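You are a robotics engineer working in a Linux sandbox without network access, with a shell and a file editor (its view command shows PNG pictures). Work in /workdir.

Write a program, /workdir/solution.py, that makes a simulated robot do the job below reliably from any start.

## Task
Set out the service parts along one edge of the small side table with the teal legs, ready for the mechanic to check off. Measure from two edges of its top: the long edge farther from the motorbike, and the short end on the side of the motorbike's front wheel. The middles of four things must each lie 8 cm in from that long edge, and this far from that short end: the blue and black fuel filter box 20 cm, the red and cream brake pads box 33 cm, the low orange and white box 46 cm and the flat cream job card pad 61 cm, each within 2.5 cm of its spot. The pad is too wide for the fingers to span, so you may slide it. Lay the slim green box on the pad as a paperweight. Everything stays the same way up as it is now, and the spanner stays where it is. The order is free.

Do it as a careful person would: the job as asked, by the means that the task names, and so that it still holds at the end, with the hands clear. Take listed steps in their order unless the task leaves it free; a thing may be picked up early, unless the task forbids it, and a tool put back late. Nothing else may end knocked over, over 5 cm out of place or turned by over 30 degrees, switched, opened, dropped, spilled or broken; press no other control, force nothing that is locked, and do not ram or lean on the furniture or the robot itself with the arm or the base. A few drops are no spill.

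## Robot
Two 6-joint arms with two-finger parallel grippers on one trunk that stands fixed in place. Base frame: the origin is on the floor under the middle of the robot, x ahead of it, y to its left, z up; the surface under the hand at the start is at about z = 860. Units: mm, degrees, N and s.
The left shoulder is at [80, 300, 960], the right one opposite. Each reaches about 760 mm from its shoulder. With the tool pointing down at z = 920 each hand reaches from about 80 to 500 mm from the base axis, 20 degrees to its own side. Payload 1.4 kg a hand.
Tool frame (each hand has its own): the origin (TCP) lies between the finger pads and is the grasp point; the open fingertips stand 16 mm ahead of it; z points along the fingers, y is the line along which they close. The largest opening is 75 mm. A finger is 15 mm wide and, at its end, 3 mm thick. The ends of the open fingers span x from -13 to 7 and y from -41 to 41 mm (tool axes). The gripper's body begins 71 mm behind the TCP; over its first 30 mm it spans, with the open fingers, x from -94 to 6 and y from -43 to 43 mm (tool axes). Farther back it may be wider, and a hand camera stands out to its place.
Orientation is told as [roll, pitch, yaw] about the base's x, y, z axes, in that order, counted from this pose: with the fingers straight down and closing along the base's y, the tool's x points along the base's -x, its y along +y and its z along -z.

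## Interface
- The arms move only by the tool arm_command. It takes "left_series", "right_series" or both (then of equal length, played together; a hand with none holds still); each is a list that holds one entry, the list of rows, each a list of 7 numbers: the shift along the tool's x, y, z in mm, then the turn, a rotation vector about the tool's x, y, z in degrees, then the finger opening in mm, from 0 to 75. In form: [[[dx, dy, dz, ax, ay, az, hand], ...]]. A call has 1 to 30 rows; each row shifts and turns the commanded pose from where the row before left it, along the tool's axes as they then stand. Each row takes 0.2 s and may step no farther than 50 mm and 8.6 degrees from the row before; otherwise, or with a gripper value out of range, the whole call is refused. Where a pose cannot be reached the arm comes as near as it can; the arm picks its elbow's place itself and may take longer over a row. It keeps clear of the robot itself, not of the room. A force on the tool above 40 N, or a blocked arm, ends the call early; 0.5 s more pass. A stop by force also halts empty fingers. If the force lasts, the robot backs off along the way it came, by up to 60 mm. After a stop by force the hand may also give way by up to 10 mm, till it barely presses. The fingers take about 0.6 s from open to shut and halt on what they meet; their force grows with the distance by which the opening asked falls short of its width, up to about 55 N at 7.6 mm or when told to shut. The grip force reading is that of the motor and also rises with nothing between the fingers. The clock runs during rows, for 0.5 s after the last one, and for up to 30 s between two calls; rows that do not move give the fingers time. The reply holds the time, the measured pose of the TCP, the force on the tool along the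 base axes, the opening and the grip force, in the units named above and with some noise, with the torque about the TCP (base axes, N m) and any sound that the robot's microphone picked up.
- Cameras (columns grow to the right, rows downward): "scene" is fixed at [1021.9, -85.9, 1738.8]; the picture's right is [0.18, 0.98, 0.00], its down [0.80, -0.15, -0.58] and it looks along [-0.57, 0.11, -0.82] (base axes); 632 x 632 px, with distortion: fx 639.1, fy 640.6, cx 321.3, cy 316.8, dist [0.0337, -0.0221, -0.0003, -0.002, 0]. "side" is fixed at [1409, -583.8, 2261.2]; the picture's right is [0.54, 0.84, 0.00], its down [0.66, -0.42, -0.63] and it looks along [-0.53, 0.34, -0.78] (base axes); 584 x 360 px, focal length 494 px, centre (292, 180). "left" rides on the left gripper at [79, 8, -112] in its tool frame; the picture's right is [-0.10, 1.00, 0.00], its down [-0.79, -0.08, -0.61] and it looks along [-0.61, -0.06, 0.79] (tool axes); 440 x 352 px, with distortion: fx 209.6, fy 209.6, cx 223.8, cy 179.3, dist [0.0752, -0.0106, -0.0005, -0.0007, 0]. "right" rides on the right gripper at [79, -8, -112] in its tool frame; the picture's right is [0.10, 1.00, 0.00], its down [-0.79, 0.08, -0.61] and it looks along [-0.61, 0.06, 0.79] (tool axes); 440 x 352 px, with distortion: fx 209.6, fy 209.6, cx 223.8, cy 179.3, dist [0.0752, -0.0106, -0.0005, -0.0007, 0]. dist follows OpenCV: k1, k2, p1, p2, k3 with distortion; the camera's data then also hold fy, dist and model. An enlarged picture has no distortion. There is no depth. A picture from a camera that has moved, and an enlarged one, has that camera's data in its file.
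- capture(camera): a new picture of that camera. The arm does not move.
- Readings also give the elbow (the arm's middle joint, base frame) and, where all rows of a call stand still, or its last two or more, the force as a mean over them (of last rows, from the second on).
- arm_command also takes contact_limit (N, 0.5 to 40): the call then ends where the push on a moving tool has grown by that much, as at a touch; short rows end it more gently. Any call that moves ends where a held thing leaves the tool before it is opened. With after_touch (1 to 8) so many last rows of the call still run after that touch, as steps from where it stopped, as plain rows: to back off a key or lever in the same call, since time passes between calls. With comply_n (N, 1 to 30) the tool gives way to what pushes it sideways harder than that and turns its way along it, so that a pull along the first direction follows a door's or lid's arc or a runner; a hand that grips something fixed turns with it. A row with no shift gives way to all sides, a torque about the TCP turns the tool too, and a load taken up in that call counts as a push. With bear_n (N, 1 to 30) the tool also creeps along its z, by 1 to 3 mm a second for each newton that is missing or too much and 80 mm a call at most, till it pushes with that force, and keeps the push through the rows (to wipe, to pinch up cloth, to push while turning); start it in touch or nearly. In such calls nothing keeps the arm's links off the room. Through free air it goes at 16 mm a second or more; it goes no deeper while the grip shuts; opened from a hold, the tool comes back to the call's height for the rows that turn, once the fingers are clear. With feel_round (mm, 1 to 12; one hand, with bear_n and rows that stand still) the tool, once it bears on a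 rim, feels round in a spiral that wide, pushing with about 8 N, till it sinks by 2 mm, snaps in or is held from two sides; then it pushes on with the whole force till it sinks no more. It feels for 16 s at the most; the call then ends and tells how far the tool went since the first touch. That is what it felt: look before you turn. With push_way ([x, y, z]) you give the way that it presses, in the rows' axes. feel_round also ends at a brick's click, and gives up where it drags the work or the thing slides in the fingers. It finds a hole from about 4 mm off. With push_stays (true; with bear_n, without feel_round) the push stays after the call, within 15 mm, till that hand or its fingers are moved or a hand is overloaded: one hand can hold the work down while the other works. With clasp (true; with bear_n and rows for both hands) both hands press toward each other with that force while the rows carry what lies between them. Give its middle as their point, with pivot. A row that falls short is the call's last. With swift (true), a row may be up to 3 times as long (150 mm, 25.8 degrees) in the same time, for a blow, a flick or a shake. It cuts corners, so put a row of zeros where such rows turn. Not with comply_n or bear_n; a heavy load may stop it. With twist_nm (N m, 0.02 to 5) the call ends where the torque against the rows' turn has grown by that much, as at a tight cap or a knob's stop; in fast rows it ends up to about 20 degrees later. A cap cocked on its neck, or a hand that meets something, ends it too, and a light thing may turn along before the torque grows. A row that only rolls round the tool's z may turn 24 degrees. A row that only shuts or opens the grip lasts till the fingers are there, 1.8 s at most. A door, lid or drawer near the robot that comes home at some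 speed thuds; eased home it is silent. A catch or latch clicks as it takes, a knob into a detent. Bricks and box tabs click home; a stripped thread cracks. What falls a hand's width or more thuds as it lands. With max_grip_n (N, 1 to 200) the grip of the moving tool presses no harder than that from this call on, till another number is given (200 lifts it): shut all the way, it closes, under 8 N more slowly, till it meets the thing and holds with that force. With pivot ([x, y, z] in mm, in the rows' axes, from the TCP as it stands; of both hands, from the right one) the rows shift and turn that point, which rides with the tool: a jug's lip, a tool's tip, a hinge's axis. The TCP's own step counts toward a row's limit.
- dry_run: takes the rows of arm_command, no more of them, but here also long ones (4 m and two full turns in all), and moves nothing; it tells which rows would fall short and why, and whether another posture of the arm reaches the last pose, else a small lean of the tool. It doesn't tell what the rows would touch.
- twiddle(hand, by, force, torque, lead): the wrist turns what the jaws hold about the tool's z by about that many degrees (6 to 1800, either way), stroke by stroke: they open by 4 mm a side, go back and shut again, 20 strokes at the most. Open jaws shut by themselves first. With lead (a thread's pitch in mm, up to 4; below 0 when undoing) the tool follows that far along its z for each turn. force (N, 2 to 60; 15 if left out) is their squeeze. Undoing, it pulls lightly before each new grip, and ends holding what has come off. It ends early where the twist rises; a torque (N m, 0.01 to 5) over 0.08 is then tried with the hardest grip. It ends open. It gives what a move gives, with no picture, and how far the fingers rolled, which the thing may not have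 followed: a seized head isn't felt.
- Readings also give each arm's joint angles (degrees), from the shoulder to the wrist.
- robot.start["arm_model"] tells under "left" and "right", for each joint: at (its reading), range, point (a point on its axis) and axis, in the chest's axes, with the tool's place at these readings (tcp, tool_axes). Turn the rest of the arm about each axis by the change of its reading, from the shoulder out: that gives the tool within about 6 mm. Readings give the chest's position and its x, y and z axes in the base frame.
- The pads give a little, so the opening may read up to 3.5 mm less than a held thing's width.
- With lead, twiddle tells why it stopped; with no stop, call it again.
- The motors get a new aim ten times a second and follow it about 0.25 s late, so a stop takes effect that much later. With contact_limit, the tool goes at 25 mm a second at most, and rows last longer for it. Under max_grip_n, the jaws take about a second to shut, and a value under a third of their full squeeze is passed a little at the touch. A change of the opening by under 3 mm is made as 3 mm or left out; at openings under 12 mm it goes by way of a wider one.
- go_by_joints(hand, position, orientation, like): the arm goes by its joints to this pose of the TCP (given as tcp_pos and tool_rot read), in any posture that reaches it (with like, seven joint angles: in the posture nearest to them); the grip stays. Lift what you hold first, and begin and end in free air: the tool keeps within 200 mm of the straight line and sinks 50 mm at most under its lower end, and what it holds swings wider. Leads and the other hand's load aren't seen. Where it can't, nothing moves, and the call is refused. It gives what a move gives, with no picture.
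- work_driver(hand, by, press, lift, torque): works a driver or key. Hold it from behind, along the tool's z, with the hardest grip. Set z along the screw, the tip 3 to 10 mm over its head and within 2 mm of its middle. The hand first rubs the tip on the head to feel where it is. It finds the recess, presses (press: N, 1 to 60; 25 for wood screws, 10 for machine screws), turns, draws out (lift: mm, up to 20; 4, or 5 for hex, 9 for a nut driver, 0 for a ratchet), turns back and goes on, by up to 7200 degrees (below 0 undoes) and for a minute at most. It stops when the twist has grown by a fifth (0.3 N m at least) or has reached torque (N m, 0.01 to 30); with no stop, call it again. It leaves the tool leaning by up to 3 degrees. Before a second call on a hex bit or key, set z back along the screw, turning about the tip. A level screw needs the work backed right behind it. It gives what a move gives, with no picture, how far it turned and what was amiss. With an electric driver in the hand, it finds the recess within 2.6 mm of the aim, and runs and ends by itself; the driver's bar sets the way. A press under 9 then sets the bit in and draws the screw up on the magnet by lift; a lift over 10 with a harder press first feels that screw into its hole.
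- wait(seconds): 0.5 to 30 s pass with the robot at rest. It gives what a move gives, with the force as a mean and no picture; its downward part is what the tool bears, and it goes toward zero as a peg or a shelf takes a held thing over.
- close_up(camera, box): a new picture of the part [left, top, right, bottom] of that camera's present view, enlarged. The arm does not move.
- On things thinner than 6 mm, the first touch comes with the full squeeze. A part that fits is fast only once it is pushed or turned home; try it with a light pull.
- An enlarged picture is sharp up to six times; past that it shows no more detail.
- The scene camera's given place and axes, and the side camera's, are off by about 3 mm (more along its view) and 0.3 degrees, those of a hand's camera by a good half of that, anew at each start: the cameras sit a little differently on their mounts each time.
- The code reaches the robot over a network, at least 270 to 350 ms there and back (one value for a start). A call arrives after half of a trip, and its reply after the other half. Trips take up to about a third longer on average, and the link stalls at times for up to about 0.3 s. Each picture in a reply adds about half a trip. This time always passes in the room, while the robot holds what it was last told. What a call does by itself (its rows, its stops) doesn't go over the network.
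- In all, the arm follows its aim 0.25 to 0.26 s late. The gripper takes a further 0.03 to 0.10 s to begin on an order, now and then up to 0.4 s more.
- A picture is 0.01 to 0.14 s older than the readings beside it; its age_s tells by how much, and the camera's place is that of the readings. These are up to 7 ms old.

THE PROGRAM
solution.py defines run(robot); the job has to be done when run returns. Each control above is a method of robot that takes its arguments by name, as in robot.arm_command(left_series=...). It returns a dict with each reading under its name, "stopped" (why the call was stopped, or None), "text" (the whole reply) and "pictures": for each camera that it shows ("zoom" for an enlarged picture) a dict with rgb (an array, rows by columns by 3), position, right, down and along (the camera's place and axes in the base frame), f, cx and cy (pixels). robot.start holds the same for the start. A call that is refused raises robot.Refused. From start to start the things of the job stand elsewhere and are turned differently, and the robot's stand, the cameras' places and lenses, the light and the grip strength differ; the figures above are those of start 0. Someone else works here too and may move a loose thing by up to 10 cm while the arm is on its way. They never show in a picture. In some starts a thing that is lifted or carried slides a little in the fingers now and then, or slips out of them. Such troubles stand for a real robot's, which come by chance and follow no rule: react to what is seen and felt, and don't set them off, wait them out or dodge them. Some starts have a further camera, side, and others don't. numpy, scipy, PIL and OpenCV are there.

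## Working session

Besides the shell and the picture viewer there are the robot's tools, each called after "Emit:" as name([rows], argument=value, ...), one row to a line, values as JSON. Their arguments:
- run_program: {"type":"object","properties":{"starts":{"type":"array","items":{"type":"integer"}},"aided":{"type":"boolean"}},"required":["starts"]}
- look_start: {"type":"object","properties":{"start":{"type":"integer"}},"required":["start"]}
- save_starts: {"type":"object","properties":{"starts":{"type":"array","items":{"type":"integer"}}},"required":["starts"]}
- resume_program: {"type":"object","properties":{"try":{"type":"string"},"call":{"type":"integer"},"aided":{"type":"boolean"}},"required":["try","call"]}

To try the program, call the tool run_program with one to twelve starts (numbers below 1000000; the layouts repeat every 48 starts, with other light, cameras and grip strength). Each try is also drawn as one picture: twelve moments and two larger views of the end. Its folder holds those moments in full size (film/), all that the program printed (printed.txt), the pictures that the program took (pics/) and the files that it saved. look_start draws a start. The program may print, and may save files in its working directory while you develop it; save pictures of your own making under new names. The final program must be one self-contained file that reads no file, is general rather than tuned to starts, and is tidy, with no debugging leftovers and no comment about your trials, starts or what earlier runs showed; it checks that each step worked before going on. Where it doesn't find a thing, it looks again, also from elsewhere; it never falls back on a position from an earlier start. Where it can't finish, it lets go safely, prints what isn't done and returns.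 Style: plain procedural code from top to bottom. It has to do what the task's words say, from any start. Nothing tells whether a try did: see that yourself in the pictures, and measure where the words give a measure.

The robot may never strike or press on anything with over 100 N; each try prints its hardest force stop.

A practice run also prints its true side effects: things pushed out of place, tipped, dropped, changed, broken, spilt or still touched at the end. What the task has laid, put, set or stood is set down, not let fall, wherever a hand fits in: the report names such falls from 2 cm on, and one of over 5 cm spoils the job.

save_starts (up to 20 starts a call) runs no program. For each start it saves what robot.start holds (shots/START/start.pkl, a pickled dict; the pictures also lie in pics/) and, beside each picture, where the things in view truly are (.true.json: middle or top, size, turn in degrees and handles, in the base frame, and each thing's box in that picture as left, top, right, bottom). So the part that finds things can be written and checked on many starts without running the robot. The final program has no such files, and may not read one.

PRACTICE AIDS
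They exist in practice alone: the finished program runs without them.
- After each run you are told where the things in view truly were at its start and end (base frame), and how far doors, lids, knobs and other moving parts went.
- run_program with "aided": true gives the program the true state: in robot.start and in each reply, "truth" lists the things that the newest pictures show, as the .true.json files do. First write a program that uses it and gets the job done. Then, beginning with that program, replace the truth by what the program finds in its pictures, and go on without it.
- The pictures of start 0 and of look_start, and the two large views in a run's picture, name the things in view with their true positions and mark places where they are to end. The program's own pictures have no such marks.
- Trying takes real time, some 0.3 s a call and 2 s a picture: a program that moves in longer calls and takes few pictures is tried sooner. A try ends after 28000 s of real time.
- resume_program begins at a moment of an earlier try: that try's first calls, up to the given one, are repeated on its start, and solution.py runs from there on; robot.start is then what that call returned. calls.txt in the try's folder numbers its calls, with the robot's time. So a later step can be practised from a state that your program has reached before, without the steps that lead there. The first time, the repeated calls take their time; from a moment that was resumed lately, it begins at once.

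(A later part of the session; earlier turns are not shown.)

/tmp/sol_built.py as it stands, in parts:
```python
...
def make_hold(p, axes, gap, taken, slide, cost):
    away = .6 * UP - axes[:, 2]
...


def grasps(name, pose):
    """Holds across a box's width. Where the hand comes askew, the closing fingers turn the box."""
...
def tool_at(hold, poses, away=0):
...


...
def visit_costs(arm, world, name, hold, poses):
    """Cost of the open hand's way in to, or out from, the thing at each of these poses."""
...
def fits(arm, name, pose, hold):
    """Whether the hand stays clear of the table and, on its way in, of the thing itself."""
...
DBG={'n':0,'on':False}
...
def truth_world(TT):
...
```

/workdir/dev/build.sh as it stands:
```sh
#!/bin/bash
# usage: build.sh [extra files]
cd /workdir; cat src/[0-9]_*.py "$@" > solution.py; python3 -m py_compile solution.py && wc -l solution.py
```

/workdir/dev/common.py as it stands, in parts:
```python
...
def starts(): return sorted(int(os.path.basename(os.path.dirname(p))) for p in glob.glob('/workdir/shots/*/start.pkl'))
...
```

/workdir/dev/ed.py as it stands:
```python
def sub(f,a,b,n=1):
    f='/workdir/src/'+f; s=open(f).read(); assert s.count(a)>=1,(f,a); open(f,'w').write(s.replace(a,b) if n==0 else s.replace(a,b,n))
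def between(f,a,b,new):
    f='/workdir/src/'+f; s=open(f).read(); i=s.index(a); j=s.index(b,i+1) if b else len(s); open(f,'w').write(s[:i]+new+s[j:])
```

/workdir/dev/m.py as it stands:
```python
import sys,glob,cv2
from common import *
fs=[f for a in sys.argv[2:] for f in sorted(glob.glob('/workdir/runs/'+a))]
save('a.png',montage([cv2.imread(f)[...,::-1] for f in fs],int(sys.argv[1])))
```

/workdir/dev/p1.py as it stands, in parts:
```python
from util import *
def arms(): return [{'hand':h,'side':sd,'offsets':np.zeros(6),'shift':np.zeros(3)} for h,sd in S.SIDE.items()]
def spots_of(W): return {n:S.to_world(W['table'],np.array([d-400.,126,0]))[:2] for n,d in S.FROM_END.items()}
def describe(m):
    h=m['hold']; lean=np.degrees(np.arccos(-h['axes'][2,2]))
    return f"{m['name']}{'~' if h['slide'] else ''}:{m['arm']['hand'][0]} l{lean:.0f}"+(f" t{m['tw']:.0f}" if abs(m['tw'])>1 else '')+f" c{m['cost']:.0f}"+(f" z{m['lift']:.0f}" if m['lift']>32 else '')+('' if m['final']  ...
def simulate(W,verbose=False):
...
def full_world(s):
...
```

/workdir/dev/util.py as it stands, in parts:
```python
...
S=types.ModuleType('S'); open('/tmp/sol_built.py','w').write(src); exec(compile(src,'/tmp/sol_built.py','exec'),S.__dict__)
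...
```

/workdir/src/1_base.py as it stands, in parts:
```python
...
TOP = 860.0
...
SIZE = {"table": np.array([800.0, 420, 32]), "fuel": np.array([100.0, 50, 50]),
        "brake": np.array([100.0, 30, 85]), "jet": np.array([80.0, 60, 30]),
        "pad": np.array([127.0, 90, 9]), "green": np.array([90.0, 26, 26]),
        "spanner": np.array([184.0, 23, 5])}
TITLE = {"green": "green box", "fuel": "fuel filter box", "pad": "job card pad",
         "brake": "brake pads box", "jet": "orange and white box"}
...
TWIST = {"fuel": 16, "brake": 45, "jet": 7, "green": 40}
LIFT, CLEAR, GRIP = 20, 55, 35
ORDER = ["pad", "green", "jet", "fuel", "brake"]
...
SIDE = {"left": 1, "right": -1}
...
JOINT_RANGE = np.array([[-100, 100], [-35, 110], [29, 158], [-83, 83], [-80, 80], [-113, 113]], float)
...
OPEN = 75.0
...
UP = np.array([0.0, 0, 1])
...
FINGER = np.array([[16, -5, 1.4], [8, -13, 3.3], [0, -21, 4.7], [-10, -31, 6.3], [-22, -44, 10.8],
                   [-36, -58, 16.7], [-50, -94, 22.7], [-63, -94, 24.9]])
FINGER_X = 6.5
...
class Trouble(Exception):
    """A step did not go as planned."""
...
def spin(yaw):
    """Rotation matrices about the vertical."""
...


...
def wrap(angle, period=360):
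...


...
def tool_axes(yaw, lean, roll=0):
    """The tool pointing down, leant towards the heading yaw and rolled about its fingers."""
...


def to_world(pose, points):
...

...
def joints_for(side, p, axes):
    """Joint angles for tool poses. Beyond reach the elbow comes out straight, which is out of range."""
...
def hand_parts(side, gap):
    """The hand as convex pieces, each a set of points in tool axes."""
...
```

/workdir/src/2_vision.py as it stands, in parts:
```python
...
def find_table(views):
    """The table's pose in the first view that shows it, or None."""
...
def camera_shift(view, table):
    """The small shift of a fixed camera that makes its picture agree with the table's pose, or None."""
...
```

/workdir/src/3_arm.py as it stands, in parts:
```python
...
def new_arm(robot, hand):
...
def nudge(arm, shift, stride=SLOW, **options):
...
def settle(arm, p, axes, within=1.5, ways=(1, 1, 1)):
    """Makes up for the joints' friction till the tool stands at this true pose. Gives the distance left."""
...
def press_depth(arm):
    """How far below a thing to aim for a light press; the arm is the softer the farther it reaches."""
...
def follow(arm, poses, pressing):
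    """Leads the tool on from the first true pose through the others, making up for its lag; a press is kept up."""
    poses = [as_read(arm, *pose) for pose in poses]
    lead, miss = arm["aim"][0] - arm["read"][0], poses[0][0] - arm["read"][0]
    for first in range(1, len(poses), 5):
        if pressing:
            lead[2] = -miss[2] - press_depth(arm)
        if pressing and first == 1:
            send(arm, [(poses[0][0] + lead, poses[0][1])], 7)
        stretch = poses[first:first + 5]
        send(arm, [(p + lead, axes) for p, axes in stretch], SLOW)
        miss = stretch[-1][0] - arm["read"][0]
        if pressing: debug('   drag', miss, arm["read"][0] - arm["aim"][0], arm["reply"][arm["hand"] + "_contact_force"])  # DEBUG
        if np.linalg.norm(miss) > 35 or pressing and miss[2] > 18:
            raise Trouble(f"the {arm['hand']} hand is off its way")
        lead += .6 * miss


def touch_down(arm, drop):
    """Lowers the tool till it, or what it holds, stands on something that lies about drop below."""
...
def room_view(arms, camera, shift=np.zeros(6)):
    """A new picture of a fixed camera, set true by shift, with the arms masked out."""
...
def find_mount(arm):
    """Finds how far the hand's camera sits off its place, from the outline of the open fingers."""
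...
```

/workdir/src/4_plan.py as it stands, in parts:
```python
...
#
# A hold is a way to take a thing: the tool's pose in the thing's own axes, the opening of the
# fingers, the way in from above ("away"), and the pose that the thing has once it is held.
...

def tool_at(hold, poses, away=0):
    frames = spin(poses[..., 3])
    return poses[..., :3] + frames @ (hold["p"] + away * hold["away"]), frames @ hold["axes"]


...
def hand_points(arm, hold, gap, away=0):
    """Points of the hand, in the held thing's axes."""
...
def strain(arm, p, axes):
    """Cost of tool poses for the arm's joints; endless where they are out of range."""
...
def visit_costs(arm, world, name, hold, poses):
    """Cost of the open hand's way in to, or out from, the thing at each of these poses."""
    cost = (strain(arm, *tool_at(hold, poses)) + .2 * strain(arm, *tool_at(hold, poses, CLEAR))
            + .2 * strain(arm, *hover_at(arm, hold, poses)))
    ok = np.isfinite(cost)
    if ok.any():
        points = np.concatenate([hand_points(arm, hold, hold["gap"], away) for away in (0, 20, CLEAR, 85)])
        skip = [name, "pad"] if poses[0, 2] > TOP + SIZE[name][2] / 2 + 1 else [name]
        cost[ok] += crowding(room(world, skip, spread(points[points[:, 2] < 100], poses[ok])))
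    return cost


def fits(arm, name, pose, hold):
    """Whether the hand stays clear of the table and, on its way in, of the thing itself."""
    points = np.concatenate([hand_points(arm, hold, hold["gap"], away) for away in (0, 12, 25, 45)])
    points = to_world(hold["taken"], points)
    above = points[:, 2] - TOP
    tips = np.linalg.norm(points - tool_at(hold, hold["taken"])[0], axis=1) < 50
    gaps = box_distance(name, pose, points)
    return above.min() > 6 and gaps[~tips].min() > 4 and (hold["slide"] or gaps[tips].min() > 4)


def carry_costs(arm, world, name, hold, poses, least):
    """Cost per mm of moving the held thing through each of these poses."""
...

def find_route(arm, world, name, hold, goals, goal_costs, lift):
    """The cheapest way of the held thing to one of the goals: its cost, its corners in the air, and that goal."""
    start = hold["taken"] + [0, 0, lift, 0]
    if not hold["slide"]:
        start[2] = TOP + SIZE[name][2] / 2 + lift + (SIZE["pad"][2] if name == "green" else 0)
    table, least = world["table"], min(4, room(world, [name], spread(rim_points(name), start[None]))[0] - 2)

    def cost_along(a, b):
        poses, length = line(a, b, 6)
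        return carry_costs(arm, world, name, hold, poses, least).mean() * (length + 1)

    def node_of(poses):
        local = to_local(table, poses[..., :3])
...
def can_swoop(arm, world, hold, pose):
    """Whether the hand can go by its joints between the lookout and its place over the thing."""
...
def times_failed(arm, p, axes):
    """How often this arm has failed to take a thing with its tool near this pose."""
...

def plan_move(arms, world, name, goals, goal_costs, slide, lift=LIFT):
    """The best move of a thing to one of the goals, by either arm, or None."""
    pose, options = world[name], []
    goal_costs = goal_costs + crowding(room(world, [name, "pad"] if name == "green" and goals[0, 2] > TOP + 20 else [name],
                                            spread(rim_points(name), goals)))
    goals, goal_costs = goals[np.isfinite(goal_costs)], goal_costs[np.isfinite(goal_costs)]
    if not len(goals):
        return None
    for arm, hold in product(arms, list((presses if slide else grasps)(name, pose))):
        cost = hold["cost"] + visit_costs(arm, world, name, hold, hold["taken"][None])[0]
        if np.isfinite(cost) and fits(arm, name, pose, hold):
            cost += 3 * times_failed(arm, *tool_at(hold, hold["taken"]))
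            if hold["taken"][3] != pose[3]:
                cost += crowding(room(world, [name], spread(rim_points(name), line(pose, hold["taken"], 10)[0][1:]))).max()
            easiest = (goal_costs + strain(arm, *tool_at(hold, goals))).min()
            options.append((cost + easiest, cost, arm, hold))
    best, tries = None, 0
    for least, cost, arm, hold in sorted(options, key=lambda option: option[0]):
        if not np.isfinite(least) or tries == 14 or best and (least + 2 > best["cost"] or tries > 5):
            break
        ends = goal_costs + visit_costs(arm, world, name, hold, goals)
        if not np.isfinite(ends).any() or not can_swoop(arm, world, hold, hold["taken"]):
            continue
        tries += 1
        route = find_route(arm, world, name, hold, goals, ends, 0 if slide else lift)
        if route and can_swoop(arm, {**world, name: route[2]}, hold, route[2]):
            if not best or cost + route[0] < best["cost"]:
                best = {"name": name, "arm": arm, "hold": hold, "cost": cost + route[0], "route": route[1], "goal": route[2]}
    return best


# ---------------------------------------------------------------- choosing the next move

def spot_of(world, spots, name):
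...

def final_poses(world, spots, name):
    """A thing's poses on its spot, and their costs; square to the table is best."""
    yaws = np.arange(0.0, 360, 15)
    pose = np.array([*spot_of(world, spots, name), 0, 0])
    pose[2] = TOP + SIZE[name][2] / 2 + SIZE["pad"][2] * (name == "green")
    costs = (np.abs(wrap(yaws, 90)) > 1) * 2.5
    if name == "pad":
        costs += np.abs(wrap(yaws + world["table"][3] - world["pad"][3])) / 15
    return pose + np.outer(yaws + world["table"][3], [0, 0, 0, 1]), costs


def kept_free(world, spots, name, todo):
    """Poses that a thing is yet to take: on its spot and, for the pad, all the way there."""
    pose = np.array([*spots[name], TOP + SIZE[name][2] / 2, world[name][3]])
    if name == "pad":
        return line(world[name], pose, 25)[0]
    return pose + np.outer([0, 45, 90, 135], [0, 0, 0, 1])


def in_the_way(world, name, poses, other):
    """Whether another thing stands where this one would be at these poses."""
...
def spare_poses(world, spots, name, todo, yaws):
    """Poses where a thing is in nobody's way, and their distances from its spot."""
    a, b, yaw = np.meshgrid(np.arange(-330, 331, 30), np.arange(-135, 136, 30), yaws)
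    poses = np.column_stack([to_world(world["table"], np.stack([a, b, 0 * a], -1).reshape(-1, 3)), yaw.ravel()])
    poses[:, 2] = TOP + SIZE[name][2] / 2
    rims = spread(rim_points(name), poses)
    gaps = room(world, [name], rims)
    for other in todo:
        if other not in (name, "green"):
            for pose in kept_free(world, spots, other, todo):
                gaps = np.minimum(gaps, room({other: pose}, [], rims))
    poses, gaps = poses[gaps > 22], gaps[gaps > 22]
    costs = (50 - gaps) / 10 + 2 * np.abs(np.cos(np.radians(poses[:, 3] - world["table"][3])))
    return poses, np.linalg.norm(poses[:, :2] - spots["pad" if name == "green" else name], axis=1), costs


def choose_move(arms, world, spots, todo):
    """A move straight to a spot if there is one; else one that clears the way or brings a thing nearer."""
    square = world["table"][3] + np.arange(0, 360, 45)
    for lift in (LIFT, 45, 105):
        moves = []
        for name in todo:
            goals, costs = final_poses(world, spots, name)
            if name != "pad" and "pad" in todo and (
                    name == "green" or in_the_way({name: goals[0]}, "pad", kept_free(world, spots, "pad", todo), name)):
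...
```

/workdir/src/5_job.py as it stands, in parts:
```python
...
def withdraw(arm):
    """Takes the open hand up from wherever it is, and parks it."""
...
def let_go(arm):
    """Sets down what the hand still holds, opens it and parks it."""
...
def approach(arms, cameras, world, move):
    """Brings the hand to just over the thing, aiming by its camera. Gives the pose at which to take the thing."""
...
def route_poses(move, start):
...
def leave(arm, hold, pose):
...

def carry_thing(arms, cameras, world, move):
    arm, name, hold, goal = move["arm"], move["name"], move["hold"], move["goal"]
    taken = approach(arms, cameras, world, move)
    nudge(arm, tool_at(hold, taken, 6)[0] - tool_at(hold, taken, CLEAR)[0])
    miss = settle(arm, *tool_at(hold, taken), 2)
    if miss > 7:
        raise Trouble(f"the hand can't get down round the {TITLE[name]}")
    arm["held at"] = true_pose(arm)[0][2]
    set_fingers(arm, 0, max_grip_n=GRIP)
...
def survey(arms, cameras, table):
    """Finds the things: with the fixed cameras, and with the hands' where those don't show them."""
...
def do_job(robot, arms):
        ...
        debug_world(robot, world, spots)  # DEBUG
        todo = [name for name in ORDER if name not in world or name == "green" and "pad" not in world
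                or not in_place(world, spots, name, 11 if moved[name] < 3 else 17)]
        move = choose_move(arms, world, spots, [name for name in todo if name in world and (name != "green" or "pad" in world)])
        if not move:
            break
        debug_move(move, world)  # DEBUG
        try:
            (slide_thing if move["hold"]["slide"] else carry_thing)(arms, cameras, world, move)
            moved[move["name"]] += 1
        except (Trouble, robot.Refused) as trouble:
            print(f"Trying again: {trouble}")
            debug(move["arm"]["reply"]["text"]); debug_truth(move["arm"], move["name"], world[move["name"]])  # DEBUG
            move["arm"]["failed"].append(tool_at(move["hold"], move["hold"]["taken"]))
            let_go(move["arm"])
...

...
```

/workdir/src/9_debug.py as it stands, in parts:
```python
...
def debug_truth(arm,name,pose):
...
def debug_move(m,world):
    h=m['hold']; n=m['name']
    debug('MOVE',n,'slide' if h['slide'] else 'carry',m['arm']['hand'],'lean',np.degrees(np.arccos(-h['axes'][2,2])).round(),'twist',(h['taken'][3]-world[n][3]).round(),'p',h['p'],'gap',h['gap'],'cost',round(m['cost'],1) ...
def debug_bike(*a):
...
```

```bash
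cd /workdir/runs; d=$(ls -d 013*); grep -vE "^   find|^(left|right|chest|time)|look" $d/log.txt | cut -c1-250 | sed -n '3,40p'
```

```text
world {'green': array([425., 354.,   2.]), 'fuel': array([418., -61.,   2.]), 'pad': array([422., 352.,  91.]), 'brake': array([424.,  71.,   0.]), 'jet': array([658., 352.,  83.]), 'spanner': array([714., 295.,  88.])} off {'fuel': 5, 'brake': 6, 'j
MOVE jet slide left lean 42.0 twist 0.0 p [-1.5  5.7 31.2] gap 26.0 cost 7.3 route [[658.0, 352.0, 875.0, 83.0], [590.0, 233.0, 875.0, 413.0], [530.0, 173.0, 875.0, 360.0]] t 316.4
   down 1.7 [-2.8  4.5  3.6]
   down -1.3 [-2.7  5.   4.6]
   down -1.3 [-1.1  5.5  8.6]
   pressed at [-2.2 12.5 31.6]
      truth-plan jet [-5.5  4.6  0.   0.7  0. ] width 27.7
   drag [-20.7  -5.1   0.8] [19.6 10.6 31.3] [6.3, -0.2, 5.0]
   drag [ 3.8 -3.5 28. ] [ 7.5 12.1  4.1] [3.2, -0.6, 0.7]
      truth-plan jet [-3.6  4.1  0.   0.5  0. ] width 27.6
world {'green': array([425., 354.,   2.]), 'fuel': array([418., -61.,   2.]), 'pad': array([422., 352.,  91.]), 'brake': array([424.,  71.,   0.]), 'jet': array([660., 352.,  83.]), 'spanner': array([716., 295.,  88.])} off {'fuel': 5, 'brake': 6, 'j
MOVE jet slide left lean 42.0 twist 0.0 p [-2.9  5.1 31.2] gap 26.0 cost 7.1 route [[660.0, 352.0, 875.0, 83.0], [651.0, 353.0, 875.0, 83.0], [561.0, 263.0, 875.0, 360.0]] t 357.9
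   down 0.8 [-2.5  4.5  6.5]
   down -3.0 [-2.1  5.1  6.7]
   down -4.9 [-1.2  5.3  8.8]
   down -5.2 [ 0.7  4.7 12.5]
   pressed at [-4.5 12.  31.5]
      truth-plan jet [-5.1  4.6  0.   0.6  0. ] width 25.7
   drag [-18.9   1.   -0.1] [19.6  3.6 32.5] [6.8, -0.7, 4.8]
   drag [ 9.   4.  25.9] [3.  0.1 5. ] [3.9, -2.0, 1.3]
      truth-plan jet [-1.3  5.1  0.  -0.6  0. ] width 25.7
world {'green': array([410., 383., 179.]), 'fuel': array([418., -58.,  -1.]), 'pad': array([409., 381.,  87.]), 'brake': array([424.,  71.,   0.]), 'jet': array([665., 353.,  82.]), 'spanner': array([716., 295.,  88.])} off {'fuel': 1, 'brake': 6, 'j
MOVE pad slide left lean 0.0 twist 0.0 p [ 0.   0.  20.5] gap 56.0 cost 20.7 route [[409.0, 381.0, 864.0, 87.0], [441.0, 384.0, 864.0, 432.0], [456.0, 369.0, 864.0, 402.0], [441.0, 354.0, 864.0, 372.0], [420.0, 354.0, 864.0, 360.0]] t 403.7
   down 0.8 [-2.5  3.9  6.6]
   down 0.5 [-2.4  3.9 10.3]
   pressed at [-0.2 -0.  19.4]
      truth-plan pad [-5.7  4.   0.  -0.8  0. ] width 56.6
   drag [11.2 -0.8  1.3] [-13.6   4.8  13.7] [-4.9, -0.4, 5.9]
   drag [ 3.  -7.1  1.3] [-12.1  11.5  16.5] [2.3, 1.6, 8.3]
   drag [-22.1  -5.4  -1.6] [11.2 14.  20.3] [5.5, 1.4, 8.3]
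   drag [-14.    3.   -1.5] [16.3  8.8 17.6] [2.6, -0.6, 6.0]
      truth-plan pad [-28.8  27.3   0.   73.2   0. ] width 56.5
```

```bash
cd /workdir/dev; cat > e1.py <<'E'


def run(robot):
    DBG['on']=True
    arms = [new_arm(robot, hand) for hand in SIDE]
    for arm in arms:
        find_mount(arm); withdraw(arm)
    views=[room_view(arms,'scene')]; table=find_table(views); cameras={'scene':camera_shift(views[0],table)}
    arm=arms[0]
    for lean,extra,way in [(42,0,-1),(30,0,1),(52,0,-1),(42,15,-1),(42,0,1),(35,0,-1),(52,15,-1),(20,0,1)]:
        world=survey(arms,cameras,table)
        pose=world['jet']; out=pose[:2]-[60,300]; heading=np.degrees(np.arctan2(out[1],out[0])); out=np.append(out/np.linalg.norm(out),0)
        axes=tool_axes(heading-pose[3],lean); tip=axes@[FINGER_X,0,16]
        hold=make_hold(np.array([0,0,15.])-tip,axes,26,pose,True,0)
        move={'arm':arm,'name':'jet','hold':hold}
        try:
            taken=approach(arms,cameras,world,move)
            nudge(arm, tool_at(hold, taken, 18)[0] - tool_at(hold, taken, CLEAR)[0])
            settle(arm, *tool_at(hold, taken, 14), 2.5)
            touch_down(arm, 14 * hold["away"][2])
            T0=truth_world(robot.capture(camera='scene')['truth'])['jet']; r0=arm['read'][0]
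            nudge(arm,(arm['read'][0][2]-arm['aim'][0][2]-press_depth(arm)-extra)*UP,7,still=3)
            f0=arm['reply']['left_contact_force']; d=arm['read'][0]-arm['aim'][0]
            for k in range(5):
                nudge(arm,way*10*out,7)
                if abs((arm['read'][0]-r0)@out)>22: break
            T1=truth_world(robot.capture(camera='scene')['truth'])['jet']
            print('lean',lean,'extra',extra,'way',way,'r',round(np.linalg.norm(pose[:2]-[60,300])),'depth',d,'f0',f0,'f1',arm['reply']['left_contact_force'],'tcp moved',round((arm['read'][0]-r0)@out,1),round((arm['read'][0]-r0)[2],1),'box moved',round((T1-T0)[:3]@out,1),(T1-T0)[3])
            nudge(arm,(arm['read'][0]-arm['aim'][0])*[.6,.6,1]+15*UP,7)
        except Trouble as t: print(lean,t)
        let_go(arm)
E
bash build.sh dev/e1.py; cat > r1.py <<'E'
from p1 import *
for s in starts():
    W=full_world(s); out=[]
    for n in ('jet','green','fuel','brake'):
        best=min(((np.linalg.norm(W[n][:2]-[60,300*sd]),sd) for sd in (1,-1)))
        A=arms(); ok=[]
        for arm in A:
            for h in S.grasps(n,W[n]):
                c=h['cost']+S.visit_costs(arm,{'table':W['table'],n:W[n]},n,h,h['taken'][None])[0]
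                if np.isfinite(c) and S.fits(arm,n,W[n],h): ok.append(c)
        if not ok or min(ok)>8:
            d=W[n][:2]-[60,300*best[1]]
            out.append(f"{n} r{best[0]:.0f} off{S.wrap(W[n][3]-np.degrees(np.arctan2(d[1],d[0])),180):.0f} c{min(ok,default=99):.0f}")
    if out: print(s,out,flush=True)
E
OMP_NUM_THREADS=1 python3 r1.py
```

```text
1417 solution.py
4 ['jet r594 off78 c99']
6 ['green r617 off-78 c9']
11 ['jet r461 off-86 c10']
14 ['brake r620 off88 c13']
15 ['jet r556 off80 c99']
17 ['green r734 off64 c99']
18 ['brake r628 off85 c13']
23 ['brake r650 off80 c12']
27 ['brake r571 off90 c9']
32 ['brake r682 off67 c9']
33 ['jet r633 off74 c99', 'brake r653 off-88 c99']
34 ['brake r643 off78 c8']
38 ['green r668 off-59 c11']
```

Emit:
run_program(starts=[14], aided=true)

```text
start 14: the program ran to its end; ended at 321 s after 174 calls; force stops 0; side effects: none; picture: runs/014_start14/film.png
truly, at the start (base frame, mm): job card pad middle [394.0, 100.0, 864.0], turned -90.0 degrees; side table top top [550.0, 50.0, 860.0], turned 90.0 degrees; jet kit box middle [577.0, -7.0, 875.0], turned 51.0 degrees; spark plug box middle [626.0, 121.0, 873.0], turned 18.0 degrees; fuel filter box middle [491.0, -108.0, 885.0], turned 0.0 degrees; brake pads box middle [680.0, -276.0, 902.0], turned -90.0 degrees; 12 mm spanner middle [710.0, -23.0, 863.0], turned -90.0 degrees
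truly, at the end (base frame, mm): job card pad middle [393.0, 101.0, 864.0], turned -90.0 degrees; side table top top [550.0, 50.0, 860.0], turned 90.0 degrees; jet kit box middle [586.0, -13.0, 875.0], turned 52.0 degrees; spark plug box middle [626.0, 121.0, 873.0], turned 18.0 degrees; fuel filter box middle [491.0, -108.0, 885.0], turned 0.0 degrees; brake pads box middle [680.0, -276.0, 902.0], turned -90.0 degrees
lean 42 extra 0 way -1 r 605 depth [12.9 -8.8 31.4] f0 [0.8, 0.1, 4.5] f1 [0.2, -0.2, 2.1] tcp moved -44.5 -18.0 box moved 1.4 0.0
30 the orange and white box is out of reach that way
lean 52 extra 0 way -1 r 609 depth [11.7 -8.  31.3] f0 [-0.4, -0.6, 4.8] f1 [3.4, -2.3, 4.2] tcp moved -30.2 -2.8 box moved 0.0 0.0
lean 42 extra 15 way -1 r 609 depth [ 19.4 -12.9  44.9] f0 [-1.0, -0.4, 6.3] f1 [6.6, -3.0, 5.7] tcp moved -19.0 -4.0 box moved 3.1 1.0
lean 42 extra 0 way 1 r 612 depth [11.4 -7.7 31.9] f0 [0.3, -1.0, 5.6] f1 [-12.1, 5.9, 0.5] tcp moved 31.8 -2.4 box moved 1.4 0.0
35 the orange and white box is out of reach that way
lean 52 extra 15 way -1 r 615 depth [ 18.8 -11.7  45.6] f0 [0.1, 0.1, 5.2] f1 [5.6, -3.4, 3.3] tcp moved -23.3 -3.9 box moved 0.0 0.0
20 the orange and white box is out of reach that way
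```

```bash
cd /workdir/dev; cat > r2.py <<'E'
from p1 import *
# max TCP radius from the shoulder axis vs heading offset and lean
for z in (883,):
  for lean in (30,42,47,52,57,62,70,78):
    row=[]
    for off in (0,15,30,45,60):
        r=np.arange(300,800,2.); p=np.stack([60+r,300+0*r,z+0*r],1); ax=np.broadcast_to(S.tool_axes(off,lean),(len(r),3,3))
        q=S.joints_for(1,p,ax); m=np.minimum(q-S.JOINT_RANGE[:,0],S.JOINT_RANGE[:,1]-q)
        ok=m.min(1)>0; row.append((int(r[ok].max()),int(m[ok][-1].argmin())) if ok.any() else None)
    low=[round((part@S.tool_axes(0,lean).T)[:,2].min()) for part in S.hand_parts(1,75)]
    print(z,lean,row,low)
for s in (17,33):
    W=full_world(s); print(s,{n:W[n].round() for n in W},spots_of(W))
E
python3 r2.py; python3 m.py 2 '008_start17/pics/*scene.png' '008_start33/pics/*scene.png'
```

```text
883 30 [(590, 2), (586, 2), (578, 2), (562, 2), (544, 2)] [-17, 28, -17, 28, 48, 95, 44]
883 42 [(642, 2), (638, 2), (624, 2), (600, 2), (568, 2)] [-16, 22, -16, 22, 40, 83, 15]
883 47 [(662, 2), (658, 2), (642, 2), (616, 2), (578, 2)] [-16, 20, -16, 20, 36, 77, 2]
883 52 [(682, 2), (676, 2), (660, 2), (630, 2), (590, 2)] [-15, 17, -15, 17, 32, 71, -10]
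883 57 [(700, 2), (694, 2), (676, 2), (646, 2), (600, 2)] [-14, 14, -14, 14, 27, 64, -23]
883 62 [(716, 2), (710, 2), (692, 2), (660, 2), (610, 2)] [-13, 11, -13, 11, 22, 56, -35]
883 70 [(740, 2), (732, 2), (714, 2), (680, 2), (630, 2)] [-12, 6, -12, 6, 15, 36, -54]
883 78 [(756, 2), (750, 2), (730, 2), (698, 2), (650, 2)] [-10, 1, -10, 1, 6, 13, -72]
17 {'pad': array([ 567.,  161.,  864., -135.]), 'table': array([629.,   7., 840.,  45.]), 'jet': array([ 680.,  -77.,  875., -140.]), 'green': array([ 740.,   23.,  873., -138.]), 'fuel': array([468., -92., 885., -45.]), 'brake': array([ 431., -218.,  902., -135.]), 'spanner': array([ 721., -142.,  862., -135.])} {'fuel': array([398.4, -45.3]), 'brake': array([490.3,  46.7]), 'jet': array([582.3, 138.6]), 'pad': array([688.3, 244.7])}
33 {'pad': array([537., -47., 864., -90.]), 'table': array([540.,   0., 840.,  90.]), 'jet': array([650., -70., 875.,  95.]), 'green': array([612., 116., 873., -63.]), 'fuel': array([ 490., -254.,  885.,    0.]), 'brake': array([ 712., -328.,  902.,  -90.]), 'spanner': array([ 710., -122.,  862.,  -90.])} {'fuel': array([ 414., -200.]), 'brake': array([414., -70.]), 'jet': array([414.,  60.]), 'pad': array([414., 210.])}
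```

View /workdir/viz/a.png

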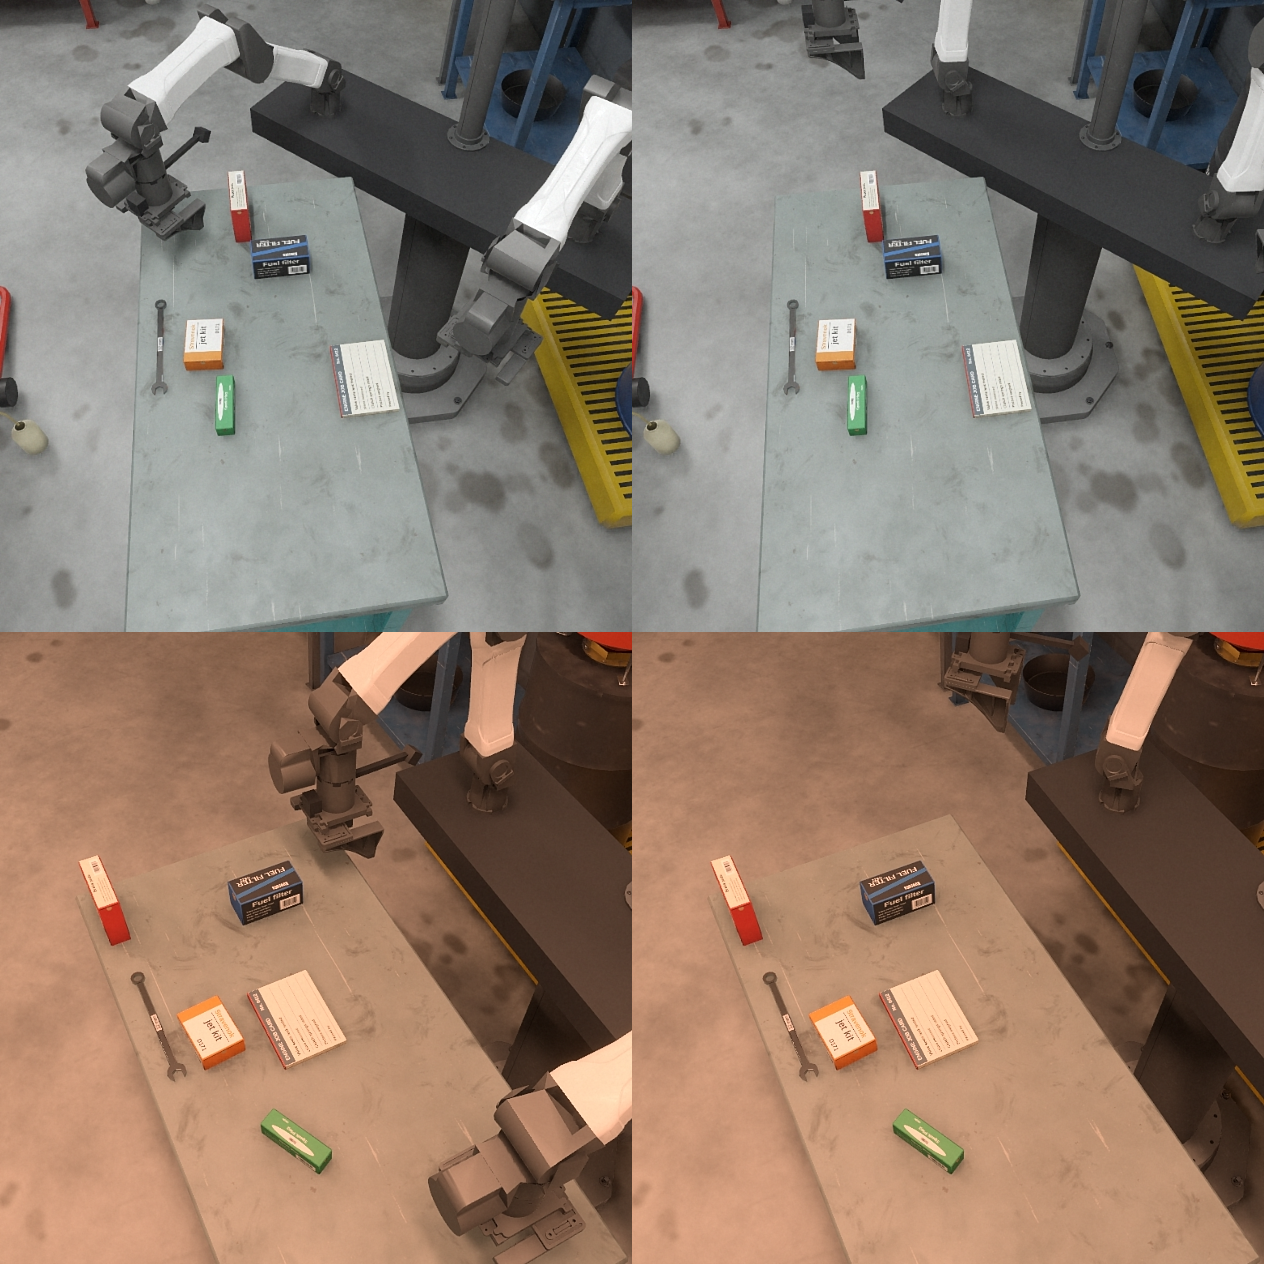

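```bash
cd /workdir/dev; python3 - <<'E'
from ed import *
between('4_plan.py','# A hold is a way','def tool_at','''# A hold is a way to take a thing: its kind ("grip", "press" or "hook"), the tool's pose in the thing's own
# axes, the opening of the fingers, the way in from above ("away"), and the thing's pose once it is held.

def make_hold(kind, p, axes, gap, taken, cost):
    away = .6 * UP - axes[:, 2]
    return {"kind": kind, "p": p, "axes": axes, "gap": gap, "away": away / np.linalg.norm(away),
            "taken": taken, "cost": cost}


def grips(name, pose):
    """Holds across a box's width. Where the hand comes askew, the closing fingers turn the box."""
    length, width, height = SIZE[name]
    twists = np.linspace(-1, 1, 2 * round(TWIST[name] / 9) + 1) * TWIST[name]
    for heading, lean, back, twist in product((0, 180), (0, 15, 30, 42, 52, 62, 70), (0, .15, .28, .36, .44), twists):
        ahead = spin(heading)[:, 0]
        p = -back * length * ahead + UP * max(23 - height / 2, height / 2 - 22)
        # The open fingers are centred on the stretch of the box that lies between them.
        middle = p + ahead * (22 - min((.5 - back) * length, 18 + lean / 2)) / 2
        taken = np.append(to_world(pose, middle) - spin(pose[3] + twist) @ middle, pose[3] + twist)
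        for gap in {OPEN, min(OPEN, width + 28)}:
            cost = (lean / 45) ** 2 + (twist / 14) ** 2 + 40 * back ** 2 + (OPEN - gap) / 20
            yield make_hold("grip", p, tool_axes(heading, lean), gap, taken, cost)


def presses(pose):
    """Holds with the fingertips on the pad, to slide it. They only get a purchase where the hand is near upright."""
    for heading, lean, back in product(range(0, 360, 15), (0, 15, 30), (0, 25)):
        axes = tool_axes(heading, lean)
        tip = SIZE["pad"][2] / 2 * UP - back * spin(heading)[:, 0]
        p = tip - axes @ [FINGER_X * (lean > 0), 0, FINGER[0, 0]]
        yield make_hold("press", p, axes, 56, pose, (lean / 30) ** 2 + back / 6)


def hooks(name, pose):
    """Holds with the fingers hooked over a box's far side, to pull it nearer."""
    length, width, height = SIZE[name]
    for heading, lean, depth in product((90, 270), (30, 42, 47, 52, 57), (10, 15)):
        axes, ahead = tool_axes(heading, lean), spin(heading)[:, 0]
        tip = (width / 2 + depth * np.tan(np.radians(lean))) * ahead + (height / 2 - depth) * UP
        taken = np.append(to_world(pose, 9 * ahead), pose[3])
        p = tip - axes @ [FINGER_X, 0, FINGER[0, 0]]
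        yield make_hold("hook", p, axes, length - 32, taken, (lean / 35) ** 2 + (15 - depth) / 3)


''')
sub('4_plan.py','''(hold["slide"] or gaps[tips].min() > 4)''','''(hold["kind"] == "press" or gaps[tips].min() > 4)''')
sub('4_plan.py','''    ok = np.isfinite(cost)
    points = hand_points(arm, hold, hold["gap"] if hold["slide"] else SIZE[name][1])''','''    if hold["kind"] == "press":
        cost[np.abs(wrap(poses[:, 3] - hold["taken"][3])) > 1] = np.inf
    ok = np.isfinite(cost)
    points = hand_points(arm, hold, SIZE[name][1] if hold["kind"] == "grip" else hold["gap"])''')
sub('4_plan.py','''    start = hold["taken"] + [0, 0, lift, 0]
    if not hold["slide"]:
''','''    start = hold["taken"].copy()
    if hold["kind"] == "grip":
''')
sub('4_plan.py','goal_costs, slide, lift=LIFT):','goal_costs, lift):')
sub('4_plan.py','list((presses if slide else grasps)(name, pose))','list(presses(pose) if name == "pad" else grips(name, pose))')
sub('4_plan.py','ends, 0 if slide else lift)','ends, lift)')
sub('4_plan.py','''# ---------------------------------------------------------------- choosing the next move
''','''def grip_costs(arms, name, pose):
    """A function that gives the cost of the easiest grip of this box at other poses, other things aside."""
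    holds = [hold for hold in grips(name, pose) if hold["gap"] == OPEN and fits(arms[0], name, pose, hold)]
    return lambda poses: np.min([hold["cost"] + strain(arm, *tool_at(hold, poses + hold["taken"] - pose))
                                 for arm, hold in product(arms, holds)], 0)


def plan_pull(arms, world, name, worst):
    """The best pull of a box, along an arc, to where it is easier to grip; None if its grip costs under worst."""
    pose, best = world[name], None
    to_grip = grip_costs(arms, name, pose)
    if to_grip(pose) < worst:
        return None
    for arm, hold in product(arms, list(hooks(name, pose))):
        cost = hold["cost"] + visit_costs(arm, world, name, hold, hold["taken"][None])[0]
        if not (np.isfinite(cost) and fits(arm, name, pose, hold) and can_swoop(arm, world, hold, hold["taken"])):
            continue
        cost += 3 * times_failed(arm, *tool_at(hold, hold["taken"]))
        back = -10 * hold["axes"][:, 2] * [1, 1, 0] / np.linalg.norm(hold["axes"][:2, 2])
        for bend in (0, -1, 1, -2, 2):
            yaws = bend * np.maximum(np.arange(-3.0, 19), 0)
            steps = spin(pose[3] + yaws) @ back
            poses = hold["taken"] + np.column_stack([np.cumsum(steps, 0) - steps, yaws])
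            totals = (cost + abs(bend) / 2 + np.cumsum(carry_costs(arm, world, name, hold, poses, 4)) / 20
                      + visit_costs(arm, world, name, hold, poses) + np.minimum(2 * to_grip(poses), 40))
            end = 5 + totals[5:].argmin()
            if totals[end] < (best["cost"] if best else np.inf):
                best = {"name": name, "arm": arm, "hold": hold, "cost": totals[end],
                        "route": list(poses[:end + 1]), "goal": poses[end]}
    return best


# ---------------------------------------------------------------- choosing the next move
''')
between('4_plan.py','def final_poses','def kept_free','''def final_poses(world, spots, name):
    """A thing's poses on its spot, and their costs; a box is best set square to the table."""
    yaws = np.arange(0.0, 360, 15) + world["table"][3] if name != "pad" else world["pad"][3:]
    z = TOP + SIZE[name][2] / 2 + SIZE["pad"][2] * (name == "green")
    poses = np.array([[*spot_of(world, spots, name), z, yaw] for yaw in yaws])
    return poses, (np.abs(wrap(yaws - world["table"][3], 90)) > 7) * 2.5


''')
sub('4_plan.py','def kept_free(world, spots, name, todo):','def kept_free(world, spots, name):')
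sub('4_plan.py','kept_free(world, spots, other, todo)','kept_free(world, spots, other)')
between('4_plan.py','def choose_move','',
'''def direct_move(arms, world, spots, todo, lift):
    """The first easy move of a thing straight to its spot, or else the least hard one, or None."""
    moves = []
    for name in todo:
        goals, costs = final_poses(world, spots, name)
        if name != "pad" and "pad" in todo:
            if name == "green" or in_the_way({name: goals[0]}, "pad", kept_free(world, spots, "pad"), name):
                continue
        move = plan_move(arms, world, name, goals, costs, lift)
        if move and move["cost"] < 9:
            return move
        moves += [move] if move else []
    return min(moves, key=lambda move: move["cost"], default=None)


def clearing_move(arms, world, spots, todo, lift):
    """A move that clears the way for a thing, or brings it nearer to its spot, or None."""
    for name in todo:
        wanted = kept_free(world, spots, "pad" if name == "green" else name)
        blockers = [other for other in todo if other not in (name, "pad") and name != "green"
                    and in_the_way(world, name, wanted, other)]
        for mover in blockers or [name]:
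            yaws = world["pad"][3:] if mover == "pad" else world["table"][3] + np.arange(0, 360, 45)
            poses, distances, costs = spare_poses(world, spots, mover, todo, yaws)
            now = np.linalg.norm(world[mover][:2] - spots["pad" if mover == "green" else mover])
            ok = distances < (np.inf if blockers else now - 60)
            move = ok.any() and plan_move(arms, world, mover, poses[ok], costs[ok] + distances[ok] / 40, lift)
            if move:
                return move
    return None


def choose_move(arms, world, spots, todo):
    """The next move. Boxes that are hard to grip are pulled nearer first, while there is room for that."""
    for name in todo:
        if name in PULL_FROM and (move := plan_pull(arms, world, name, PULL_FROM[name])):
            return move
    for lift, plan in product((LIFT, 45, 105), (direct_move, clearing_move)):
        if move := plan(arms, world, spots, todo, lift):
            return move
    return None


''')
sub('1_base.py','LIFT, CLEAR, GRIP','PULL_FROM = {"jet": 7, "fuel": 9, "green": np.inf}\nLIFT, CLEAR, GRIP')
sub('3_arm.py',' or pressing and miss[2] > 18:',':')
sub('5_job.py','def carry_thing(','''def pull_thing(arms, cameras, world, move):
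    arm, name, hold, goal = move["arm"], move["name"], move["hold"], move["goal"]
    taken = approach(arms, cameras, world, move)
    nudge(arm, tool_at(hold, taken, 6)[0] - tool_at(hold, taken, CLEAR)[0])
    if settle(arm, *tool_at(hold, taken), 2) > 7:
        raise Trouble(f"the hand can't get down behind the {TITLE[name]}")
    debug_truth(arm, name, taken)  # DEBUG
    follow(arm, route_poses(move, taken), False)
    debug_truth(arm, name, goal)  # DEBUG
    nudge(arm, (arm["read"][0] - arm["aim"][0]) * [1, 1, 0] + 10 * UP, 7)
    leave(arm, hold, goal)


def carry_thing(''')
sub('5_job.py','''(slide_thing if move["hold"]["slide"] else carry_thing)(arms, cameras, world, move)''','''make = {"grip": carry_thing, "press": slide_thing, "hook": pull_thing}[move["hold"]["kind"]]
            make(arms, cameras, world, move)''')
sub('9_debug.py',"'slide' if h['slide'] else 'carry'","h['kind']")
s=open('p1.py').read().replace("{'~' if h['slide'] else ''}","{dict(grip='',press='~',hook='^')[h['kind']]}").replace("'shift':np.zeros(3)}","'shift':np.zeros(3),'failed':[]}").replace("""+f" c{m['cost']:.0f}\"""","""+(f" b{-h['p'][0]:.0f}" if abs(h['p'][0])>5 else '')+f" c{m['cost']:.0f}\"""").replace("' STAGE')","' STAGE'+str(m['goal'][[0,1,3]].round()))")
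open('p1.py','w').write(s)
E
bash build.sh; export OMP_NUM_THREADS=1; python3 p1.py 4,11,15 > /tmp/a.txt & python3 p1.py 33,38,17; wait; cat /tmp/a.txt
```

```text
1451 solution.py
33 OK pad~:l l30 b14 c7 | jet^:r l57 c7 STAGE[450. -88.  95.] | green:l l42 c3 | jet:l l42 c2 | fuel:r l15 c1 | brake:r l70 t45 b44 c24 9s
38 FAIL pad~:l l30 c3 | jet:l l42 c2 | fuel:r l42 c2 | brake:r l30 t-27 c7 | STUCK ['green'] 18s
17 FAIL fuel:l l42 c1 | brake:r l30 c3 | jet:r l52 c8 STAGE[597.  -4. 225.] | STUCK ['pad', 'green', 'jet'] 12s
4 FAIL pad~:l l15 c1 | green:l l42 c2 | fuel:l l30 c2 | brake:l l70 t27 c9 | STUCK ['jet'] 15s
11 OK pad~:l l15 c1 | green:l l42 c6 | fuel:r l15 c1 | brake:r l70 t-18 c8 | jet:r l52 t-7 b35 c13 12s
15 OK jet^:l l42 c5 STAGE[ 561.  176. -115.] | pad~:l l15 c2 | brake:r l42 t-9 c4 | fuel:r l15 c1 | jet:r l52 t-7 b-29 c18 z45 | green:l l42 t20 c6 26s
```

```bash
cd /workdir/dev; cat > p3.py <<'E'
from p1 import *
s=int(sys.argv[1]); name=sys.argv[2]; W=full_world(s); A=arms(); pose=W[name]; print({n:W[n].round() for n in W})
tg=S.grip_costs(A,name,pose); print('grip',tg(pose))
for arm in A:
  for h in S.hooks(name,pose):
    st=S.strain(arm,*S.tool_at(h,h['taken']))
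    if not np.isfinite(st): continue
    back=-10*h['axes'][:,2]*[1,1,0]/np.linalg.norm(h['axes'][:2,2]); poses=h['taken']+np.outer(np.arange(0,22,2),np.append(S.spin(pose[3])@back,0))
    print(arm['hand'],np.degrees(np.arccos(-h['axes'][2,2])).round(),h['p'],'strain',st.round(1),'visit',S.visit_costs(arm,W,name,h,h['taken'][None]),S.fits(arm,name,pose,h),S.can_swoop(arm,W,h,h['taken']),'\n   carry',S.carry_costs(arm,W,name,h,poses,4),'\n   grip',tg(poses))
E
python3 p3.py 4 jet; python3 p3.py 11 jet | head -30;  python3 p3.py 38 green | head
```

```text
{'pad': array([419., 214., 864., -90.]), 'table': array([540., 150., 840.,  90.]), 'jet': array([651., 356., 875.,  83.]), 'green': array([558., 426., 873., 175.]), 'fuel': array([602., 241., 885.,   0.]), 'brake': array([687., 125., 902., -90.]), 'spanner': array([710., 300., 862., -90.])}
grip inf
left 42.0 [ -0.  -33.1  21.2] strain 2.5 visit [3.7] True True 
   carry [ inf  2.9 11.8 13.4 15.  16.8  inf  inf  inf  inf  2.8] 
   grip [inf inf inf 2.3 1.2 0.9 0.9 0.6 0.  0.  0. ]
left 47.0 [ -0.  -33.5  20.7] strain 0.1 visit [1.1] True True 
   carry [ inf  2.8 11.8 13.4 15.  16.8  inf  inf  inf  inf  2.8] 
   grip [inf inf inf 2.3 1.2 0.9 0.9 0.6 0.  0.  0. ]
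left 47.0 [ -0.  -38.8  15.7] strain 0.2 visit [2.7] True True 
   carry [ inf  3.2 11.8 13.4 15.  16.8  inf  inf  inf  inf  2.8] 
   grip [inf inf inf 2.3 1.2 0.9 0.9 0.6 0.  0.  0. ]
left 52.0 [ -0.  -34.2  20. ] strain 0.0 visit [1.] True True 
   carry [ inf  2.8 11.8 13.4 15.  16.8  inf  inf  inf  inf  2.8] 
   grip [inf inf inf 2.3 1.2 0.9 0.9 0.6 0.  0.  0. ]
left 52.0 [ -0.  -40.6  15. ] strain 0.0 visit [2.5] True True 
   carry [ inf  4.1 11.8 13.4 15.  16.8  inf  inf  inf  inf  2.8] 
   grip [inf inf inf 2.3 1.2 0.9 0.9 0.6 0.  0.  0. ]
left 57.0 [ -0.  -35.5  19.2] strain 0.0 visit [1.] True True 
   carry [ inf  2.8 11.8 13.4 15.  16.8  inf  inf  inf  inf  2.8] 
   grip [inf inf inf 2.3 1.2 0.9 0.9 0.6 0.  0.  0. ]
left 57.0 [ -0.  -43.2  14.2] strain 0.0 visit [2.5] True True 
   carry [ inf  5.6 11.8 13.4 15.  16.8  inf  inf  inf  inf  2.8] 
   grip [inf inf inf 2.3 1.2 0.9 0.9 0.6 0.  0.  0. ]
{'pad': array([339.,  93., 864., -90.]), 'table': array([490.,   0., 840.,  90.]), 'jet': array([513., 215., 875.,  83.]), 'green': array([613., 234., 873.,  49.]), 'fuel': array([ 427., -110.,  885.,    0.]), 'brake': array([ 645., -126.,  902.,  -90.]), 'spanner': array([660.,  40., 862., -90.])}
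grip 0.0575370098104656
left 30.0 [ -0.  -33.4  22.1] strain 0.0 visit [0.7] True True 
   carry [2.4 1.  1.  1.  1.  1.  1.  1.  1.  1.  inf] 
   grip [0.2 0.  0.  0.  0.  0.  0.  0.  0.  0.  0. ]
left 30.0 [ -0.  -36.3  17.1] strain 0.0 visit [1.] True True 
   carry [3.1 1.1 1.  1.  1.  1.  1.  1.  1.  1.  inf] 
   grip [0.2 0.  0.  0.  0.  0.  0.  0.  0.  0.  0. ]
left 42.0 [ -0.  -33.1  21.2] strain 0.0 visit [0.8] True True 
   carry [2.7 1.  1.  1.  1.  1.  1.  1.  1.1 1.3 inf] 
   grip [0.2 0.  0.  0.  0.  0.  0.  0.  0.  0.  0. ]
left 42.0 [ -0.  -37.6  16.2] strain 0.0 visit [1.3] True True 
   carry [3.6 1.2 1.  1.  1.  1.  1.  1.  1.1 1.3 inf] 
   grip [0.2 0.  0.  0.  0.  0.  0.  0.  0.  0.  0. ]
left 47.0 [ -0.  -33.5  20.7] strain 0.0 visit [0.9] True True 
   carry [2.8 1.  1.  1.  1.  1.  1.  1.2 1.5 1.9 inf] 
   grip [0.2 0.  0.  0.  0.  0.  0.  0.  0.  0.  0. ]
left 47.0 [ -0.  -38.8  15.7] strain 0.0 visit [1.8] True True 
   carry [4.7 1.3 1.  1.  1.  1.  1.  1.1 1.4 1.9 inf] 
   grip [0.2 0.  0.  0.  0.  0.  0.  0.  0.  0.  0. ]
left 52.0 [ -0.  -34.2  20. ] strain 0.0 visit [1.] True True 
   carry [3.  1.1 1.  1.  1.  1.  1.2 1.6 2.1 2.7 inf] 
   grip [0.2 0.  0.  0.  0.  0.  0.  0.  0.  0.  0. ]
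left 52.0 [ -0.  -40.6  15. ] strain 0.0 visit [3.] True True 
   carry [6.9 1.4 1.  1.  1.  1.  1.2 1.5 2.  2.6 inf] 
   grip [0.2 0.  0.  0.  0.  0.  0.  0.  0.  0.  0. ]
left 57.0 [ -0.  -35.5  19.2] strain 0.0 visit [1.1] True True 
   carry [3.3 1.1 1.  1.  1.  1.3 1.7 2.2 2.9 3.7 inf] 
   grip [0.2 0.  0.  0.  0.  0.  0.  0.  0.  0.  0. ]
left 57.0 [ -0.  -43.2  14.2] strain 0.0 visit [5.2] True True 
{'pad': array([398., -81., 864., -90.]), 'table': array([540.,  50., 840.,  90.]), 'jet': array([538.,  91., 875.,   5.]), 'green': array([711., 149., 873., 108.]), 'fuel': array([599., -99., 885.,   0.]), 'brake': array([ 495., -286.,  902.,  -90.]), 'spanner': array([710., 150., 862.,  90.])}
grip 10.858104621286529
```

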